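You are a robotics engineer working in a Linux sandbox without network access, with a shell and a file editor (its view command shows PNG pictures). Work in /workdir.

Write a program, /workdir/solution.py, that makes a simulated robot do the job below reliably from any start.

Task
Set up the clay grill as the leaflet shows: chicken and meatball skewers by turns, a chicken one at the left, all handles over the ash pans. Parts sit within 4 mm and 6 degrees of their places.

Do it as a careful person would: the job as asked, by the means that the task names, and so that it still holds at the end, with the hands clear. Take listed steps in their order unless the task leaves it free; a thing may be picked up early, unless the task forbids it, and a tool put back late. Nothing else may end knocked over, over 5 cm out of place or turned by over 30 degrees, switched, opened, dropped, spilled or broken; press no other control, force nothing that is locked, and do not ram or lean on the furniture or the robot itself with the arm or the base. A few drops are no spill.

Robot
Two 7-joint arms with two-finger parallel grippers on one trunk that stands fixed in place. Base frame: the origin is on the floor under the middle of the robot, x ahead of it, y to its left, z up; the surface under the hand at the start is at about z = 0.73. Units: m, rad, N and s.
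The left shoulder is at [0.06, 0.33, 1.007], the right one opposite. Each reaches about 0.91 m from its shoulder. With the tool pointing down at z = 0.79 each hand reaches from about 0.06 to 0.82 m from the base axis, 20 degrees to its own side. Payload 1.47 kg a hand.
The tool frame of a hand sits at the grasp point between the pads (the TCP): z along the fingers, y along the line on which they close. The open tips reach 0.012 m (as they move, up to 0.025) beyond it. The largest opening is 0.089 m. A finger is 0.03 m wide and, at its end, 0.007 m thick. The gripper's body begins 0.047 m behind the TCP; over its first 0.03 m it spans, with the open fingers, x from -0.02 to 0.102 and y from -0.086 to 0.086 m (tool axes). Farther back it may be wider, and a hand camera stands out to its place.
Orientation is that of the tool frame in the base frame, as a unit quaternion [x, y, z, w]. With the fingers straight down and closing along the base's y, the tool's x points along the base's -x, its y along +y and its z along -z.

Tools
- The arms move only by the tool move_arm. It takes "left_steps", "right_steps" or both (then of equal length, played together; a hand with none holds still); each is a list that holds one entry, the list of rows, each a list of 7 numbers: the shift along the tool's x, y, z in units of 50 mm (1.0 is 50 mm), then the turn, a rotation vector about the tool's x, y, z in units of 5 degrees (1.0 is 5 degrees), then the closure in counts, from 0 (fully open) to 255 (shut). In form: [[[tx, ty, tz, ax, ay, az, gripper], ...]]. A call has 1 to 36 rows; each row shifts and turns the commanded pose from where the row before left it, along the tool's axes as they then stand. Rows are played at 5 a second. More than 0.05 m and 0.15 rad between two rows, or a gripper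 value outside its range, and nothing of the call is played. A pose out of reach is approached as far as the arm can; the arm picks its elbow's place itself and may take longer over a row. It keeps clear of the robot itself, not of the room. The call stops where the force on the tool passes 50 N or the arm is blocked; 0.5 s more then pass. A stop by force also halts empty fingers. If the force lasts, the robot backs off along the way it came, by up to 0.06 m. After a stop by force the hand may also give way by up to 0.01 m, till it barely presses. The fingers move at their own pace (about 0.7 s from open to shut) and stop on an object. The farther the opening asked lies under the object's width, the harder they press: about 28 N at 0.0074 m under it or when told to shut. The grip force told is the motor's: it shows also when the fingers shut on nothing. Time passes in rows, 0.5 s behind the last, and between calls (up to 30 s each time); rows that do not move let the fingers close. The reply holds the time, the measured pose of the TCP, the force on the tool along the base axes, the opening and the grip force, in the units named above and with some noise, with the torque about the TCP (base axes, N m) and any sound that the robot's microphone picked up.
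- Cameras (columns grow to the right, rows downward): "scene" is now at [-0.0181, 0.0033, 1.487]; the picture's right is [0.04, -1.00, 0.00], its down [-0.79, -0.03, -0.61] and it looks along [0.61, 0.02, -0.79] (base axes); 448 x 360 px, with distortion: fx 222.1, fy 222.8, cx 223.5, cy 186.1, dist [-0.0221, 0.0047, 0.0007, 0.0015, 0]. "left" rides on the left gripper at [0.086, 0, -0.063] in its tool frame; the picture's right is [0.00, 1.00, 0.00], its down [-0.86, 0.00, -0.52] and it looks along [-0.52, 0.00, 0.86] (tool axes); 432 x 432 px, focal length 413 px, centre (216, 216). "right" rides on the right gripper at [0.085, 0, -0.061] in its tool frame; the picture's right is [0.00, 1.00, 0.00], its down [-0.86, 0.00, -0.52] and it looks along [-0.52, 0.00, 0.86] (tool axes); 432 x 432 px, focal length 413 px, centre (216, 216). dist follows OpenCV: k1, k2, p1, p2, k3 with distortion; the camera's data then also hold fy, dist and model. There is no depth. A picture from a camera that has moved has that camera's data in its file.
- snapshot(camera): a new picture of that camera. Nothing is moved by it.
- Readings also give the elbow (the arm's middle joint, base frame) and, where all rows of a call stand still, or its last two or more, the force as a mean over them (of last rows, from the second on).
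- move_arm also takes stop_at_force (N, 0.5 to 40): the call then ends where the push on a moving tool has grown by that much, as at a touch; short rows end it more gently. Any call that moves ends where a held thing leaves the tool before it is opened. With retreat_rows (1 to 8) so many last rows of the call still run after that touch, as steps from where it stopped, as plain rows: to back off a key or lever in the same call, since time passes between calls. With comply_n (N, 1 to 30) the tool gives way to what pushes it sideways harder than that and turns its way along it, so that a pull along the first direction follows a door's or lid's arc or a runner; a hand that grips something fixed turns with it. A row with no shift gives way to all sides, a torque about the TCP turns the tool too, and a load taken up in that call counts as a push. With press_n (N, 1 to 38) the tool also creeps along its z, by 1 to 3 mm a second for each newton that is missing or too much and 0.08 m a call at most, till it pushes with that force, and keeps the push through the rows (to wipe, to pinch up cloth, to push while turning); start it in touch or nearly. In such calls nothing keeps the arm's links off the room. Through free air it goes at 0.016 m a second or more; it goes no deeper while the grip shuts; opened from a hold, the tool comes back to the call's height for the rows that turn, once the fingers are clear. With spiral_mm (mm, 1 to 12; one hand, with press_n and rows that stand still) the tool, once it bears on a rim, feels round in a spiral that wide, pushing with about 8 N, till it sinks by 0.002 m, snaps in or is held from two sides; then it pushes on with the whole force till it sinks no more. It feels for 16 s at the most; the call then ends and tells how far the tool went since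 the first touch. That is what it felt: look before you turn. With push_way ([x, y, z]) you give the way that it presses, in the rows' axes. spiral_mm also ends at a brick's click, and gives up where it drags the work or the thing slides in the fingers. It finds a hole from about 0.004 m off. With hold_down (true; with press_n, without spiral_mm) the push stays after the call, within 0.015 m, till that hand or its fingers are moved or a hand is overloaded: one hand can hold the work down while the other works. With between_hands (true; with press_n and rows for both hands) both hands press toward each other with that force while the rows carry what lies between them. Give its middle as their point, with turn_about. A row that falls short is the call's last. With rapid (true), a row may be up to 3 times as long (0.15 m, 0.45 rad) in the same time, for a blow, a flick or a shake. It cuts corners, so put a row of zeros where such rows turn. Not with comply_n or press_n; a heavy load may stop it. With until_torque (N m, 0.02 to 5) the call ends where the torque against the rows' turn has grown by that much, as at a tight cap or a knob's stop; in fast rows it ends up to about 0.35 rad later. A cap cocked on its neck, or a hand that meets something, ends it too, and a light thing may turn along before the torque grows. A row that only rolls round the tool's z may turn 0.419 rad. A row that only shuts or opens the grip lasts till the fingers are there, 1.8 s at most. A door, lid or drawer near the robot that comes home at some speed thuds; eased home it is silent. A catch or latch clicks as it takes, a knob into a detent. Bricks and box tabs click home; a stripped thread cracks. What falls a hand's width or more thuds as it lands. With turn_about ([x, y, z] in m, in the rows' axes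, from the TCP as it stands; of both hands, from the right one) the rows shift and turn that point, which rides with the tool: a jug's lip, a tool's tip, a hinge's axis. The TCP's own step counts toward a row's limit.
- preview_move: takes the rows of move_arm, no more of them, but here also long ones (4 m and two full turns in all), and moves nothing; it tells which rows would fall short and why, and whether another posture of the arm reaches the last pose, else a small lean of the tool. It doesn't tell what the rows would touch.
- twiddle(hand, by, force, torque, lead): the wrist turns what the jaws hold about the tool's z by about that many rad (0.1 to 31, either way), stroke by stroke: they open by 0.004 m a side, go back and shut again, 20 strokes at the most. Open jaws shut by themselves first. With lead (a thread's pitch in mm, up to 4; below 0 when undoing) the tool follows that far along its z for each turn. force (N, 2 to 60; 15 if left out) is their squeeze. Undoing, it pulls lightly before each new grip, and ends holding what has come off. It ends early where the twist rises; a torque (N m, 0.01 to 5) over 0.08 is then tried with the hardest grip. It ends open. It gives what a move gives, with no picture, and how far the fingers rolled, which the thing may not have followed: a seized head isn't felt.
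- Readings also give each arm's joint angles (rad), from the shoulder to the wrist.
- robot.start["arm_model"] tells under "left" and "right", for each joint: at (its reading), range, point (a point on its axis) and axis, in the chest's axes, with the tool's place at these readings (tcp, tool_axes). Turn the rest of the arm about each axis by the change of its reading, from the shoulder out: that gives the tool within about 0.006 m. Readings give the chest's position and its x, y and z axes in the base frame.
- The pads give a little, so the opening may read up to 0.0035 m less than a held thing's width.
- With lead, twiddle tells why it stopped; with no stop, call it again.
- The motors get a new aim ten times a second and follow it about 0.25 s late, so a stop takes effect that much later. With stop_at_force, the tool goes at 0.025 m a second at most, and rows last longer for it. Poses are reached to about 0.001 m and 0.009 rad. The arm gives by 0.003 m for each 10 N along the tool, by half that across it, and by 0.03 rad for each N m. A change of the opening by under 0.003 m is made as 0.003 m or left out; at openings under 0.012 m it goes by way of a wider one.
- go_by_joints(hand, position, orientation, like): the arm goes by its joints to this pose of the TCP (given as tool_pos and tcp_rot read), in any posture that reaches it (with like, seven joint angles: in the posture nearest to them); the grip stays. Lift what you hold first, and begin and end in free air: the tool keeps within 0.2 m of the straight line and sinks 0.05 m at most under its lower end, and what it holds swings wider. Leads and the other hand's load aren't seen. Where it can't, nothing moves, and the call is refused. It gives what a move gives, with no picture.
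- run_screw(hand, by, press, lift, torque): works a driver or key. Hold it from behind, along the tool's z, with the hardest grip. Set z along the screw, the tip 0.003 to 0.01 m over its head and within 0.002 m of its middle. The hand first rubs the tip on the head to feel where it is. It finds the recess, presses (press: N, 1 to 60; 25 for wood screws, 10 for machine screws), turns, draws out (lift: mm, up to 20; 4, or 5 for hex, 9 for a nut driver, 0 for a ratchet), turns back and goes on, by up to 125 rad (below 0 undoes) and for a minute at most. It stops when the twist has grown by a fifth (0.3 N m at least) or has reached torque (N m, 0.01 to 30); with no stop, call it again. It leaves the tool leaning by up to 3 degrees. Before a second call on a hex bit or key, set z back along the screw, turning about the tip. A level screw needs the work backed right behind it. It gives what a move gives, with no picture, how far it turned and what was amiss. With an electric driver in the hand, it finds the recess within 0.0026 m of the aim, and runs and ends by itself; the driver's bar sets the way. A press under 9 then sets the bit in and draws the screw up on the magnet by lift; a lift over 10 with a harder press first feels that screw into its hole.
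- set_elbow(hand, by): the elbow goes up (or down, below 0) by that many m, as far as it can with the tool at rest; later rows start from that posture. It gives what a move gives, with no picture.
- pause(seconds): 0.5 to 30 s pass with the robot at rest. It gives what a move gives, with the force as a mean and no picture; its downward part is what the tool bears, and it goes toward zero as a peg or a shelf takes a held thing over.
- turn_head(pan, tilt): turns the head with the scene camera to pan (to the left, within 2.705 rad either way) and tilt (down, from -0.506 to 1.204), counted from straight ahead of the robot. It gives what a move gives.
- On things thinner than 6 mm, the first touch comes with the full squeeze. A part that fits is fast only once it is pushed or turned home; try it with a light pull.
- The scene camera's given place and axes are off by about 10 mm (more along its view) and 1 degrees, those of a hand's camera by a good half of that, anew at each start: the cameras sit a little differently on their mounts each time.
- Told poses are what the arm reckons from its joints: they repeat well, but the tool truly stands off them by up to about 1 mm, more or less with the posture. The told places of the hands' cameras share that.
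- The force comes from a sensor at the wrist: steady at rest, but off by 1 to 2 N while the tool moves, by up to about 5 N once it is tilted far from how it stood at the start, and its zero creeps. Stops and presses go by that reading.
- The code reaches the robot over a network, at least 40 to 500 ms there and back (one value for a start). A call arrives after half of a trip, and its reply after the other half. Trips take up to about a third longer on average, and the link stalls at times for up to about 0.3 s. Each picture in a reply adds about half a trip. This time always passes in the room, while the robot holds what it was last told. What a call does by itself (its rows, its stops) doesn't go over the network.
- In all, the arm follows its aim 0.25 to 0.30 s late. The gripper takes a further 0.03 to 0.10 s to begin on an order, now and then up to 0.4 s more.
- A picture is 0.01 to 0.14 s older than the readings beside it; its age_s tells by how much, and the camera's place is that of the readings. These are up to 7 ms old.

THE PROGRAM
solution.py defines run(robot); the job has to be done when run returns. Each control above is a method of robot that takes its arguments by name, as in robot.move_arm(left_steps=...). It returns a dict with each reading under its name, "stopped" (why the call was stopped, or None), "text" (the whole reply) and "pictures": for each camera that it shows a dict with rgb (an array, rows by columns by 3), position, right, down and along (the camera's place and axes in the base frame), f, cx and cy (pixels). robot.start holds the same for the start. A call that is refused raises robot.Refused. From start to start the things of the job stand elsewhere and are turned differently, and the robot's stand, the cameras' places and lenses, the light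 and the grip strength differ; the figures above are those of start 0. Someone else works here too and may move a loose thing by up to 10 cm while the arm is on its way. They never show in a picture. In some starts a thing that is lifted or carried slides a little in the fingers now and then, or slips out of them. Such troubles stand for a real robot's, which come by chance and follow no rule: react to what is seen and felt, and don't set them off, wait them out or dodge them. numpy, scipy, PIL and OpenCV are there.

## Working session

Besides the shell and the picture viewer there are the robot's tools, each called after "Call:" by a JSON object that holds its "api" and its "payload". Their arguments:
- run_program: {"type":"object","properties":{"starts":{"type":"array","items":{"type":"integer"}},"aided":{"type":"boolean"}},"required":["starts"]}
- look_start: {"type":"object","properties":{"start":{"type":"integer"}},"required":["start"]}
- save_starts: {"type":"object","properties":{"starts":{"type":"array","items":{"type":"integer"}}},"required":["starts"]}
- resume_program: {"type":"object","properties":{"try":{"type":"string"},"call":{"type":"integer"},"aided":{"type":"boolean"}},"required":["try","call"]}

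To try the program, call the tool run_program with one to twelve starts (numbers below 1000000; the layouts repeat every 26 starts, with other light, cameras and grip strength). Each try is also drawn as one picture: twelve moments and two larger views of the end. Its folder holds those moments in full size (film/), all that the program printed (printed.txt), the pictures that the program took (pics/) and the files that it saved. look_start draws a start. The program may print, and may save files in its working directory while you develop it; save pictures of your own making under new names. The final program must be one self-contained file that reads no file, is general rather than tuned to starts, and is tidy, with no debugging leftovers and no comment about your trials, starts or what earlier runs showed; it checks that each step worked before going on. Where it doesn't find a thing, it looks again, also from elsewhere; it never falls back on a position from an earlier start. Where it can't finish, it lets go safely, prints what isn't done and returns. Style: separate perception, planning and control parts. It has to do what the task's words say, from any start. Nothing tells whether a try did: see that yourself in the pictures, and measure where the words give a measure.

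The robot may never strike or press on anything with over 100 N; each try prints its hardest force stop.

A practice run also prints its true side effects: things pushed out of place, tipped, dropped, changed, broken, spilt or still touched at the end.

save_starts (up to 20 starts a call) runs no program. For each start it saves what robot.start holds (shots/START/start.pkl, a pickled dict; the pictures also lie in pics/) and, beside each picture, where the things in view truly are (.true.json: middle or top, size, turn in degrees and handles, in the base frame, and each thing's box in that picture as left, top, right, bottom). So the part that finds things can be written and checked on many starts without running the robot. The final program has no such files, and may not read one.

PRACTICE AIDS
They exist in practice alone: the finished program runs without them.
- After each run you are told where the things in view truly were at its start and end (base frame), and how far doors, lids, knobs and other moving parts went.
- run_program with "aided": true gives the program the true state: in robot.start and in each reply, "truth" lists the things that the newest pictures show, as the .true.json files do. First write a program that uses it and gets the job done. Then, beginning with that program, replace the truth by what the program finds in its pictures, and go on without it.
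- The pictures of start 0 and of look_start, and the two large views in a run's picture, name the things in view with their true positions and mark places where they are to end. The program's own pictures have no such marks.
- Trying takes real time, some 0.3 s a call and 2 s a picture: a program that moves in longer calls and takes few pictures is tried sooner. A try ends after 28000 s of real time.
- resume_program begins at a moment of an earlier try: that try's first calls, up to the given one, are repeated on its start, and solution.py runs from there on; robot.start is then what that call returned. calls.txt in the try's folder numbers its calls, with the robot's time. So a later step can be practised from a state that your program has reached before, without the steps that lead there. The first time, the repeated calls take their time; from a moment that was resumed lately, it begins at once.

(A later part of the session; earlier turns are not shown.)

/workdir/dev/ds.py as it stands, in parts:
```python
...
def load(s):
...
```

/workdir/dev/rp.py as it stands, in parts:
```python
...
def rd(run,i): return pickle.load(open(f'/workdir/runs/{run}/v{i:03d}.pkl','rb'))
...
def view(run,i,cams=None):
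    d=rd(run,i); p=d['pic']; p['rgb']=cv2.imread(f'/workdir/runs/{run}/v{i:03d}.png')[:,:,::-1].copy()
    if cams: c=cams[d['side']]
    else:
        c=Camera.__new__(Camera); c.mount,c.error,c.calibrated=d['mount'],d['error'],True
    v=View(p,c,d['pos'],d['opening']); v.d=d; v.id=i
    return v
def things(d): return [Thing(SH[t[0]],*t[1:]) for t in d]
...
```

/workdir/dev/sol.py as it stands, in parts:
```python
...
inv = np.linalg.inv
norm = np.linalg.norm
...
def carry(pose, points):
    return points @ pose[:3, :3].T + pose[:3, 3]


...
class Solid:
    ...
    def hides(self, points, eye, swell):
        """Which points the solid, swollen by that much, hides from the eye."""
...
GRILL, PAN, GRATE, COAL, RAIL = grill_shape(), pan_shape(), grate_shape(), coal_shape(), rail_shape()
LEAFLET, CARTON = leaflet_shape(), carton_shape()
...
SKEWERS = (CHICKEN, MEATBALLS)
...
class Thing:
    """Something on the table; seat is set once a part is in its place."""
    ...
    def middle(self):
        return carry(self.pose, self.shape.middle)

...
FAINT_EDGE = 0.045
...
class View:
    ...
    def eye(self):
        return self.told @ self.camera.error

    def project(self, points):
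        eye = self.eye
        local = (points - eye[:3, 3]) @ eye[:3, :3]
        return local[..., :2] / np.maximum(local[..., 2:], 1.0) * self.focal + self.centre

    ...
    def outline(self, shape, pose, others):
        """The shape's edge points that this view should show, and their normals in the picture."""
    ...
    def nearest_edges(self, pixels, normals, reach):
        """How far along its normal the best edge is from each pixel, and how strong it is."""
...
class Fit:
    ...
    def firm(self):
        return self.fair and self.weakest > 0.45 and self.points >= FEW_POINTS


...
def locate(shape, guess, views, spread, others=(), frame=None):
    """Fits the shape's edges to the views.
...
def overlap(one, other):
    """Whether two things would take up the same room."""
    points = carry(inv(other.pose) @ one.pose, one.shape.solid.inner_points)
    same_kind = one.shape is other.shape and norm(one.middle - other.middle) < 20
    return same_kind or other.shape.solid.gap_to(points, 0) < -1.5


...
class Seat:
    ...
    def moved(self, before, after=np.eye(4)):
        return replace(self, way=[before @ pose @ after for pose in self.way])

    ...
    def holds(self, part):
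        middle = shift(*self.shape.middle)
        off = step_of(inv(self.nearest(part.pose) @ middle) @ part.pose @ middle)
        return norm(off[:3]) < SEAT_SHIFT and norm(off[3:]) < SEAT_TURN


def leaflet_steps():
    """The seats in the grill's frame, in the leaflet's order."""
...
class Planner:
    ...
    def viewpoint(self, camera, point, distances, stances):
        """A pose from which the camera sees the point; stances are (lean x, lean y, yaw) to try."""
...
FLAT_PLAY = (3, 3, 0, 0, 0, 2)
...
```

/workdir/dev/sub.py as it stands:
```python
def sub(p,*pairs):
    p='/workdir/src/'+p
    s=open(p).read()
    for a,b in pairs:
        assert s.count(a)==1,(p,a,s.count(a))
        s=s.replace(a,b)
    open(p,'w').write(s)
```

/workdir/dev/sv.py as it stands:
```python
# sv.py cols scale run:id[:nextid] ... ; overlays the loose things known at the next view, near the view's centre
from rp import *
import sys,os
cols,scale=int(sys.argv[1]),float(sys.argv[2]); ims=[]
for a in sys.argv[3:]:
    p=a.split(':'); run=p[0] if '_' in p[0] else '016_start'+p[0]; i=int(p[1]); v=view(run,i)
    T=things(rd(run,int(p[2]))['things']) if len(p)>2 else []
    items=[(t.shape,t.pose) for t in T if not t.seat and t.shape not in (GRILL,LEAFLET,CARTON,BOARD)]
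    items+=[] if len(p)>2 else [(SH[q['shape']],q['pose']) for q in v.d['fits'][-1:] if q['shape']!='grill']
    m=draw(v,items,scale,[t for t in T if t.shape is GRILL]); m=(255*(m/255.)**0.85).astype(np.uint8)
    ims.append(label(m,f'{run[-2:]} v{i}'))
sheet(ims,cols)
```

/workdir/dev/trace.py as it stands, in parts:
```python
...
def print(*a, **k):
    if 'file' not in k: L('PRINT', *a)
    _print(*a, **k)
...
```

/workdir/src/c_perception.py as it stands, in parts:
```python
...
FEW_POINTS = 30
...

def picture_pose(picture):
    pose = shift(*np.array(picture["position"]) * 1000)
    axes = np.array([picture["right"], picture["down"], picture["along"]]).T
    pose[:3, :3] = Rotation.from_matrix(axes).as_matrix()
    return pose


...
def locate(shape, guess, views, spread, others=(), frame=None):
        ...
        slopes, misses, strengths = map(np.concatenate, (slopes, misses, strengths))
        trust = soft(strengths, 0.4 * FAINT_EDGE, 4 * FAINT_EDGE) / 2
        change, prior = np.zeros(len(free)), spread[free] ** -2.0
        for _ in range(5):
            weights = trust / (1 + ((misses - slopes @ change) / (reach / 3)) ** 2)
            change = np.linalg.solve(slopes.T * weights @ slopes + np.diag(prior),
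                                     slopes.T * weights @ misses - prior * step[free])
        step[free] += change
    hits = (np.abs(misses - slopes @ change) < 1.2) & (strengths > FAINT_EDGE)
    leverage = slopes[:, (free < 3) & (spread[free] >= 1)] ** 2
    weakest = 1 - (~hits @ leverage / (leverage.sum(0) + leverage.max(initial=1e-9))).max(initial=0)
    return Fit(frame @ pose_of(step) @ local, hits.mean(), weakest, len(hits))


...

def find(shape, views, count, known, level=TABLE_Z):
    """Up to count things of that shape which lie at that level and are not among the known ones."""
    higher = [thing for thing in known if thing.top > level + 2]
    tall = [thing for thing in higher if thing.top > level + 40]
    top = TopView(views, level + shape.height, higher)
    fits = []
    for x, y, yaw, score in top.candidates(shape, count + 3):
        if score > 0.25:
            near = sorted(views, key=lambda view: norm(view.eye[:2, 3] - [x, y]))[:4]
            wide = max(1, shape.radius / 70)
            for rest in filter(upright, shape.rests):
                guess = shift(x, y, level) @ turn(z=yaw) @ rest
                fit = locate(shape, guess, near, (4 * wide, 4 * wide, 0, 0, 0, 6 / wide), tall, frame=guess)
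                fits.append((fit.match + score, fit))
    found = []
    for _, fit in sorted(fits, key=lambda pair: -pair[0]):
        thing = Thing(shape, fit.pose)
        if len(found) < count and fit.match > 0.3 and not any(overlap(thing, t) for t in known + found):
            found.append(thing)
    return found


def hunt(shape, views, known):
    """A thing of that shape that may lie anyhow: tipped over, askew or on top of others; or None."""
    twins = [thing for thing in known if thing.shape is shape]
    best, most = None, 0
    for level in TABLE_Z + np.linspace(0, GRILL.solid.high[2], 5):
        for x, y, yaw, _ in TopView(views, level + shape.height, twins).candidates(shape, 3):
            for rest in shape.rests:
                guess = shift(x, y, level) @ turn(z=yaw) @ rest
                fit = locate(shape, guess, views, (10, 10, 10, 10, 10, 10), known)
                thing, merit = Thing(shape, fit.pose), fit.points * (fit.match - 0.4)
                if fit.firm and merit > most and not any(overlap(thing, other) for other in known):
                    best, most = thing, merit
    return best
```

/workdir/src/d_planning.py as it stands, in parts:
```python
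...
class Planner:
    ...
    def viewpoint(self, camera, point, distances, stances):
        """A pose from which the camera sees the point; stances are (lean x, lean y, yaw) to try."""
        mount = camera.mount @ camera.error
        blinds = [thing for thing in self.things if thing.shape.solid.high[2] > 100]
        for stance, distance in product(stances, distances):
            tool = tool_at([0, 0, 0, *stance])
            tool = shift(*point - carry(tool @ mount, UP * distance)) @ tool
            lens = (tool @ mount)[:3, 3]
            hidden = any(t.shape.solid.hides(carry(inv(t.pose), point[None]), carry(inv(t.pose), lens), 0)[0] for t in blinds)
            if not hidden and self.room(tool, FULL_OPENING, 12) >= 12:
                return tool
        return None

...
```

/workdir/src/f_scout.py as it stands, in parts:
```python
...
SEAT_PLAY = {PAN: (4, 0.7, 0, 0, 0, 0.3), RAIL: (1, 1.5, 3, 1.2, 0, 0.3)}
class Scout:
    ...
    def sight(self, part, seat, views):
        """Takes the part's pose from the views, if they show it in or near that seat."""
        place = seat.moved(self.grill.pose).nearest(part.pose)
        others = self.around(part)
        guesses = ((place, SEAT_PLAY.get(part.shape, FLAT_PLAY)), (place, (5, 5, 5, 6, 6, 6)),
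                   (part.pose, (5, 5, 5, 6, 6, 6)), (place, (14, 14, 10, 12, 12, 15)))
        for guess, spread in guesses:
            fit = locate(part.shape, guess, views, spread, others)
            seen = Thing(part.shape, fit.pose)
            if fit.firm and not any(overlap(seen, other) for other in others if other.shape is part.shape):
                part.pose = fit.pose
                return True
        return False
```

View /tmp/m.png

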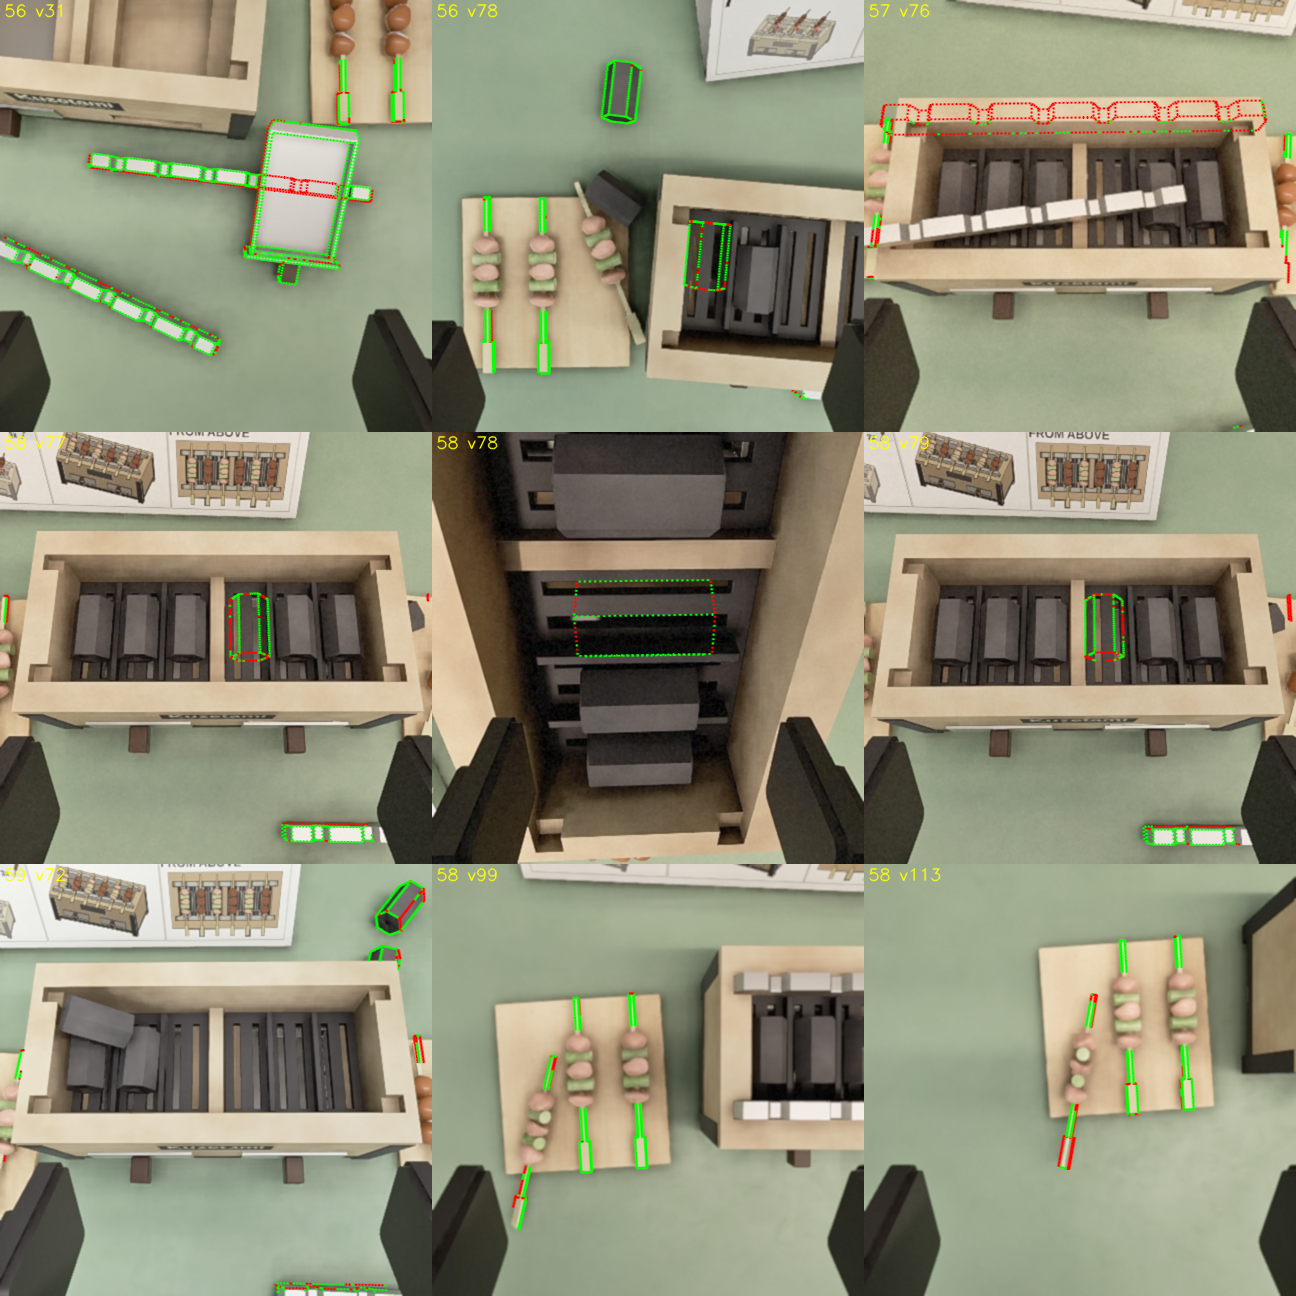

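```bash
cd /workdir/dev
grep -n -m1 -B9 "right ash pan: the fingers did not" ../runs/016_start56/log.txt | cut -c1-200; cat > t21.py <<'E'
# real vs phantom coal fits in inspect views
from rp import *
import sys
from multiprocessing import Pool
def work(run):
    out=[]; n=len(glob.glob(f'/workdir/runs/{run}/v*.pkl'))
    for i in range(17,n+1):
        d=rd(run,i); T=things(d['things'])
        if not T or not d['fits'] or d['fits'][0]['shape']!='grill' or d['pos'][2]<1000: continue
        if sum(t.shape is GRATE and bool(t.seat) for t in T)<2 or any(t.shape is RAIL and t.middle[2]>800 for t in T): continue
        G=d['fits'][0]['pose']; ch=G@inv(T[0].pose)
        for t in T:
            if t is T[0] or t.middle[2]>770: t.pose=ch@t.pose
        v=view(run,i)
        for s in leaflet_steps():
            if s.shape is not COAL: continue
            place=G@s.pose; me=[t for t in T if t.shape is COAL and norm(t.middle-carry(place,COAL.middle))<12]
            others=[t for t in T if t not in me and norm(t.middle-place[:3,3])<350]
            for k,(guess,spread) in enumerate(((place,FLAT_PLAY),(place,(5,5,5,6,6,6)),(place,(14,14,10,12,12,15)))):
                if me and k: break
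                f=locate(COAL,guess,[v],spread,others); th=Thing(COAL,f.pose)
                if any(overlap(th,o) for o in others if o.shape is COAL): continue
                # hidden edges that still show
                hit=[]
                for o in others:
                    if o.shape in (GRATE,GRILL):
                        p,nn=v.outline(o.shape,o.pose,[x for x in others if x is not o]); p=carry(o.pose,p); b=inv(f.pose)
                        h=COAL.solid.hides(carry(b,p),carry(b,v.eye[:3,3]),-1.5)
                        if h.any(): m,st=v.nearest_edges(v.project(p[h]),nn[h],1.5); hit+=list((abs(m)<1.2)&(st>FAINT_EDGE))
                px=v.project(carry(f.pose,COAL.solid.corners)); mask=cv2.fillConvexPoly(np.zeros((432,432),np.uint8),cv2.convexHull(px.astype(np.int32)),1); mask=cv2.erode(mask,np.ones((5,5)))>0
                out.append((run,i,bool(me),k,f.match,f.weakest,f.points,np.mean(hit) if hit else 0,len(hit),any(overlap(th,o) for o in others),s.moved(G).holds(th)))
    return out
if __name__=='__main__':
    runs=[r.split('/')[-1] for r in glob.glob('/workdir/runs/01[24]_*')]
    with Pool(4) as p: R=sum(p.map(work,runs),[])
    pickle.dump(R,open('/tmp/ph.pkl','wb'))
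E
nproc; time python3 t21.py; python3 - <<'E'
import pickle,numpy as np
np.set_printoptions(precision=2,suppress=True)
R=pickle.load(open('/tmp/ph.pkl','rb'))
for real,k in ((1,0),(0,0),(0,1),(0,2)):
    A=np.array([r[4:] for r in R if r[2]==real and r[3]==k],float); firm=(A[:,0]>.5)&(A[:,1]>.45)
    print(real,k,len(A),'firm',firm.sum(),'holds',(firm&(A[:,6]>0)).sum(),'overlap',(firm&(A[:,5]>0)).sum())
    B=A if real else A[firm]
    if len(B):
        for j,n in ((0,'match'),(1,'weak'),(3,'through')): print('   ',n,np.percentile(B[:,j],[0,1,5,50,95,99,100]))
E
```

```text
124-[ 96  176.9]     mv r n=8  p=[445.4 -434.0 805.9] F=[0.2, 0.4, -0.3] M=[-0.02, 0.01, 0.0] w=31.6/0.0 
125-[ 98  178.0]   view 26 r [445.7 -434.7 805.7 2.7 -14.8 10.7] aimerr [0.1 -0.2 -0.0] J 1.19 -0.34 -1.63 2.66 -0.66 0.30 -0.05
126-[ 98  178.0]   fit ash pan v26 match=0.90/0.81/343 step=[-0.1 0.6 0.0 0.0 0.0 0.1] at=[471.0 -428.4 730.0 0.0 0.0 10.9]
127-[ 99  179.1]     mv r n=1  p=[444.9 -433.9 793.2] F=[0.2, 0.2, 0.2] M=[-0.01, 0.03, -0.01] w=31.6/0.0 
128-[100  181.3]     mv r n=8 stop5 p=[445.9 -432.8 760.8] F=[0.5, -0.1, -0.2] M=[0.04, 0.06, 0.01] w=31.6/0.0 
129-[100  181.3]       felt  [0.7 0.5 0.1] [-0.1 -0.0 0.2] F [0.5 -0.1 -0.2]
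130-[101  182.3]     mv r n=1  p=[445.7 -432.8 760.8] F=[0.4, 0.0, 0.3] M=[0.01, 0.07, -0.01] w=0.0/22.6 
131-[102  183.6]     mv r n=1  p=[445.7 -432.8 760.8] F=[0.6, -0.1, -0.1] M=[0.04, 0.08, 0.0] w=32.1/0.0 
132-[103  185.0]     mv r n=4  p=[445.7 -432.7 806.1] F=[0.1, -0.1, -0.4] M=[0.03, -0.01, 0.0] w=32.1/0.1 
133:[103  185.0] PRINT right ash pan: the fingers did not get hold of it
2
1 0 356 firm 356 holds 356 overlap 0
    match [0.74 0.78 0.84 0.94 0.97 0.98 0.98]
    weak [0.72 0.75 0.8  0.91 0.95 0.97 0.97]
    through [0.   0.01 0.03 0.28 0.57 0.63 0.7 ]
0 0 232 firm 6 holds 2 overlap 0
    match [0.54 0.54 0.56 0.66 0.75 0.76 0.77]
    weak [0.47 0.47 0.47 0.51 0.55 0.55 0.56]
    through [0.86 0.86 0.86 0.93 0.99 0.99 0.99]
0 1 232 firm 113 holds 0 overlap 50
    match [0.54 0.56 0.59 0.74 0.83 0.85 0.86]
    weak [0.45 0.45 0.45 0.55 0.64 0.7  0.73]
    through [0.68 0.68 0.76 0.95 1.   1.   1.  ]
0 2 193 firm 163 holds 0 overlap 75
    match [0.62 0.63 0.69 0.83 0.89 0.92 0.93]
    weak [0.45 0.46 0.47 0.58 0.7  0.72 0.81]
    through [0.67 0.68 0.79 0.94 1.   1.   1.  ]
real	0m37.462s
user	1m6.649s
sys	0m3.294s
```

```bash
cd /workdir/dev; python3 - <<'E'
import pickle,numpy as np
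np.set_printoptions(precision=2,suppress=True)
R=pickle.load(open('/tmp/ph.pkl','rb'))
for real in (1,0):
    A=np.array([r[4:] for r in R if r[2]==real],float); A=A[(A[:,0]>.5)&(A[:,1]>.45)]
    print(real,np.percentile(A[:,0]-A[:,3],[0,1,5,50,95,99,100]),np.percentile(A[:,4],[0,1,5,50]))
E
python3 ls.py 016_start56 016_start57 016_start58 016_start59 | sed 's/FOUND[^|]*dropped \[[^]]*\]/F/g; s/!!dropped on purpose/DROP/g' | grep -E "==|coal [1-4] " | grep -v "DROP [0-9/]* G:[0-9]* F" | grep -E "==|DROP" | cut -c1-620
```

```text
1 [0.25 0.29 0.35 0.65 0.93 0.95 0.97] [ 97. 115. 116. 119.]
0 [-0.43 -0.4  -0.3  -0.14  0.04  0.16  0.19] [ 68.    71.62  76.05 112.  ]
== 016_start56
#278 coal 1 | l d c4.2 w51.5 v71:84 DROP 15/16 G:91 v72:93(3.7 -2.1 0 0 0 -0.1) CHECK charcoal stick 1 seen [3.7 -2.1 0 0 0 -0.1] | l d c4.4 w51.5 v73:99(0.7 -0.3 1.8 -0.8 0 0) v74:76 G:80 T[0 -0.2 2.6] G:93 v75:95
#306 coal 2 | l d c4.0 w51.5 v76:100 DROP 25/28 G:91 HUNT charcoal stick [78, 79] 2s [649.4, 172.4, 815.0], yaw -6 up, [0, 0.1, 10], bottom 800.5 FOUND [charcoal stick, [649.3, 172.6, 800.7, 0.6, 0.2, -5.9], chicken skewer, [651.1, 264.0, 738.0,  | noplan | noplan | noplan | noplan | noplan !!SKIP charcoal stick 2 there is no way to take hold of a char
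#374 coal 4 | r d c2.7 w51.5 v91:98 DROP 7/10 G:93 HUNT charcoal stick [93, 94, 95] 3s [738.9, -160.2, 748.2], yaw -41 up, [-1.2, -1.4, 9.8], bottom 729.9 FOUND [charcoal stick, [736.3, -160.5, 734.2, -5.2, 9.5, -41.7], meatball skewer, [660.6, -186.3, 73 | r d c3.2 w51.5 v100:99 v101:94 G:92 f[0.5 -0.6 1.8] G:89 v102:97 CHECK charcoal stick 2 seen [-23.0 -2.8 -0.7 -23.2 0.8 0.3]
== 016_start57
#286 coal 4 | r d c3.3 w51.5 v59:99 DROP 35/38 G:88 v60:95(2.4 0.6 0 0 0 0.4) CHECK charcoal stick 4 seen [2.4 0.6 0 0 0 0.4]
== 016_start58
#257 coal 3 | l d c3.5 w51.5 v57:98 DROP 12/13 G:88 v58:91(2.4 2.1 0 0 0 -0.1) CHECK charcoal stick 3 seen [2.4 2.1 0 0 0 -0.1] | l d c3.6 w51.5 v59:94 v60:99 G:93 G:87 v61:91
== 016_start59
#220 coal 1 | l d c3.3 w51.5 v54:96 DROP 23/26 G:93 HUNT charcoal stick [56, 57, 58] 3s None F | l d c5.0 w51.5 v63:98 v64:93 G:97 T[0.4 0.5 1.3] G:94 v65:97
#271 coal 2 | l d c3.8 w51.5 v66:98 DROP 11/13 G:92 v67:94(-3.7 1.4 0 0 0 -0.2) CHECK charcoal stick 2 seen [-3.7 1.4 0 0 0 -0.2] | l d c4.6 w51.5 v68:81 v69:100 G:96 T[0.5 -0.2 1.3] G:94 v70:95
#299 coal 3 | l d c3.2 w51.5 v71:84(2.7 -1.3 0 0 0 0.7) DROP 26/29 G:93 v72:50w.29 v72:74w.31(0.1 5.3 0.5 21.2 1.1 -0.3) v72:33w.33(8.6 -8.7 -2.3 -0.2 6.6 10.4) v72:73(18.8 5.9 -9.0 7.2 6.3 -0.6) CHECK charcoal stick 3 seen [18.8 5.9 -9.0 7.2 6.3 -0.6] | noplan | noplan | noplan | noplan !!SKIP charcoal stick 3 there is no way to take hold of a char
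```

```bash
cd /workdir/dev; python3 - <<'E'
from sub import sub
sub('c_perception.py',
('''def find(shape, views''','''def opaque(shape, fit, views, others):
    """Whether the fit hides what lies behind it. One that has merely caught on the others' edges does not."""
    back, shown = inv(fit.pose), []
    for view, other in product(views, others):
        eye = carry(back, view.eye[:3, 3])
        if shape.solid.hides(carry(back @ other.pose, other.shape.points), eye, -1.5).any():
            points, normals = view.outline(other.shape, other.pose, [t for t in others if t is not other])
            hidden = shape.solid.hides(carry(back @ other.pose, points), eye, -1.5)
            if hidden.any():
                misses, strengths = view.nearest_edges(view.project(carry(other.pose, points[hidden])), normals[hidden], 1.5)
                shown += list(on_edge(misses, strengths))
    if DBG: return fit.match, np.mean(shown) if shown else 0, len(shown)
    return len(shown) < FEW_POINTS or np.mean(shown) < fit.match - 0.15
DBG = 0

def find(shape, views'''),
('''    hits = (np.abs(misses - slopes @ change) < 1.2) & (strengths > FAINT_EDGE)
''','''    hits = on_edge(misses - slopes @ change, strengths)
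'''),
('''def picture_pose(''','''def on_edge(misses, strengths):
    return (np.abs(misses) < 1.2) & (strengths > FAINT_EDGE)


def picture_pose('''),
('''                if fit.firm and merit > most and not any(overlap(thing, other) for other in known):
''','''                if fit.firm and merit > most and not any(overlap(thing, other) for other in known) \\
                        and opaque(shape, fit, views, known):
'''))
sub('f_scout.py',
('''            if fit.firm and not any(overlap(seen, other) for other in others if other.shape is part.shape):
''','''            twin = any(overlap(seen, other) for other in others if other.shape is part.shape)
            if fit.firm and not twin and opaque(part.shape, fit, views, others):
'''))
sub('d_planning.py',
('''        blinds = [thing for thing in self.things if thing.shape.solid.high[2] > 100]
''','''        blinds = [thing for thing in self.things if thing.shape is LEAFLET]
'''))
E
python3 build.py; cat > t22.py <<'E'
# see-through share of real seated parts and of fits at their empty seats, in inspect views
from rp import *
from multiprocessing import Pool
sol.DBG=1
def work(run):
    out=[]; n=len(glob.glob(f'/workdir/runs/{run}/v*.pkl'))
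    for i in range(17,n+1):
        d=rd(run,i); T=things(d['things'])
        if not T or not d['fits'] or d['fits'][0]['shape']!='grill' or d['pos'][2]<1000: continue
        G=d['fits'][0]['pose']; ch=G@inv(T[0].pose)
        for t in T:
            if t is T[0] or t.middle[2]>770: t.pose=ch@t.pose
        v=view(run,i); steps=leaflet_steps()
        mes=[[t for t in T if t.shape is s.shape and norm(t.middle-carry(G@s.pose,s.shape.middle))<12] for s in steps]
        nxt=[j for j,m in enumerate(mes) if not m][:1]; cur=steps[(nxt or [18])[0]-1].shape
        for j,(s,me) in enumerate(zip(steps,mes)):
            if s.shape is COAL or not((me and (s.shape is cur or {s.shape,cur}<=set(SKEWERS))) or j in nxt): continue
            place=G@s.pose; others=[t for t in T if t not in me and norm(t.middle-place[:3,3])<350]
            for k,(guess,spread) in enumerate(((place,SEAT_PLAY.get(s.shape,FLAT_PLAY)),(place,(5,5,5,6,6,6)),(place,(14,14,10,12,12,15)))):
                if me and k: break
                f=locate(s.shape,guess,[v],spread,others); th=Thing(s.shape,f.pose)
                if any(overlap(th,o) for o in others if o.shape is s.shape): continue
                if me or f.firm: out.append((run,i,s.shape.name,bool(me),k,f.firm,s.moved(G).holds(th),*opaque(s.shape,f,[v],others)))
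    return out
if __name__=='__main__':
    runs=[r.split('/')[-1] for r in glob.glob('/workdir/runs/01[24]_*')]
    with Pool(2) as p: R=sum(p.map(work,runs),[])
    for name in sorted({r[2] for r in R}):
        for real in (1,0):
            A=np.array([r[5:] for r in R if r[2]==name and r[3]==real],float)
            if len(A): print(name,real,len(A),'firm',A[:,0].sum(),'holds',A[:,1].sum(),'match',np.percentile(A[:,2],[0,50,100]),'diff',np.percentile(A[:,2]-A[:,3],[0,5,50,95,100]),'n',np.percentile(A[:,4],[0,50,100]))
E
time python3 t22.py;  python3 sv.py 3 1 59:56 59:57 59:58 56:44 56:45 56:46
```

```text
ash pan 1 49 firm 49.0 holds 49.0 match [0.65 0.81 0.92] diff [0.42 0.56 0.8  0.89 0.92] n [15. 17. 31.]
ash pan 0 36 firm 36.0 holds 2.0 match [0.52 0.63 0.77] diff [-0.48 -0.47 -0.34  0.64  0.71] n [ 0.  9. 22.]
chicken skewer 1 190 firm 190.0 holds 190.0 match [0.7  0.92 0.99] diff [0.44 0.54 0.64 0.77 0.83] n [113. 143. 219.]
chicken skewer 0 27 firm 27.0 holds 0.0 match [0.51 0.59 0.71] diff [-0.41 -0.4  -0.26 -0.17 -0.08] n [ 42. 133. 168.]
fire grate 1 44 firm 44.0 holds 44.0 match [0.79 0.87 0.94] diff [0.53 0.57 0.69 0.85 0.88] n [150.  193.5 212. ]
meatball skewer 1 76 firm 76.0 holds 76.0 match [0.7  0.94 0.99] diff [0.27 0.34 0.53 0.65 0.68] n [120.  158.5 229. ]
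meatball skewer 0 19 firm 19.0 holds 0.0 match [0.51 0.81 1.  ] diff [-0.4  -0.35 -0.09  1.    1.  ] n [  0.   3. 146.]
skewer rail 1 47 firm 46.0 holds 46.0 match [0.4  0.95 0.98] diff [-0.36  0.75  0.81  0.86  0.87] n [ 33.  64. 382.]
skewer rail 0 55 firm 55.0 holds 0.0 match [0.5  0.66 0.76] diff [-0.44 -0.39 -0.25 -0.11 -0.09] n [226. 254. 309.]
real	0m43.631s
user	1m7.665s
sys	0m2.603s
```

View /tmp/m.png

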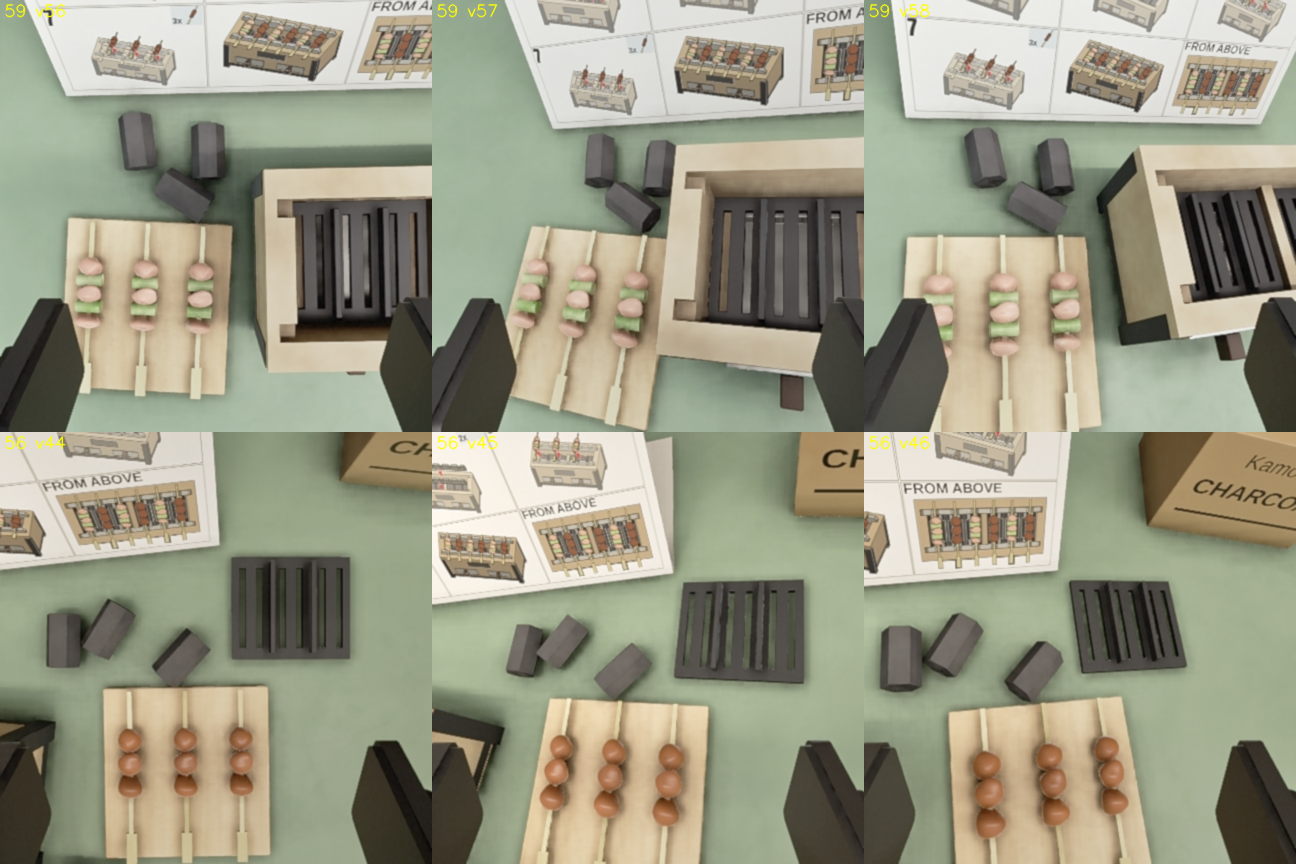

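```bash
cd /workdir; ls; wc -l src/*.py
```

```text
dev
pics
runs
shots
solution.py
src
start0
tmp
  151 src/a_geometry.py
  179 src/b_shapes.py
  349 src/c_perception.py
  392 src/d_planning.py
  144 src/e_control.py
  205 src/f_scout.py
  251 src/g_job.py
 1671 total
```

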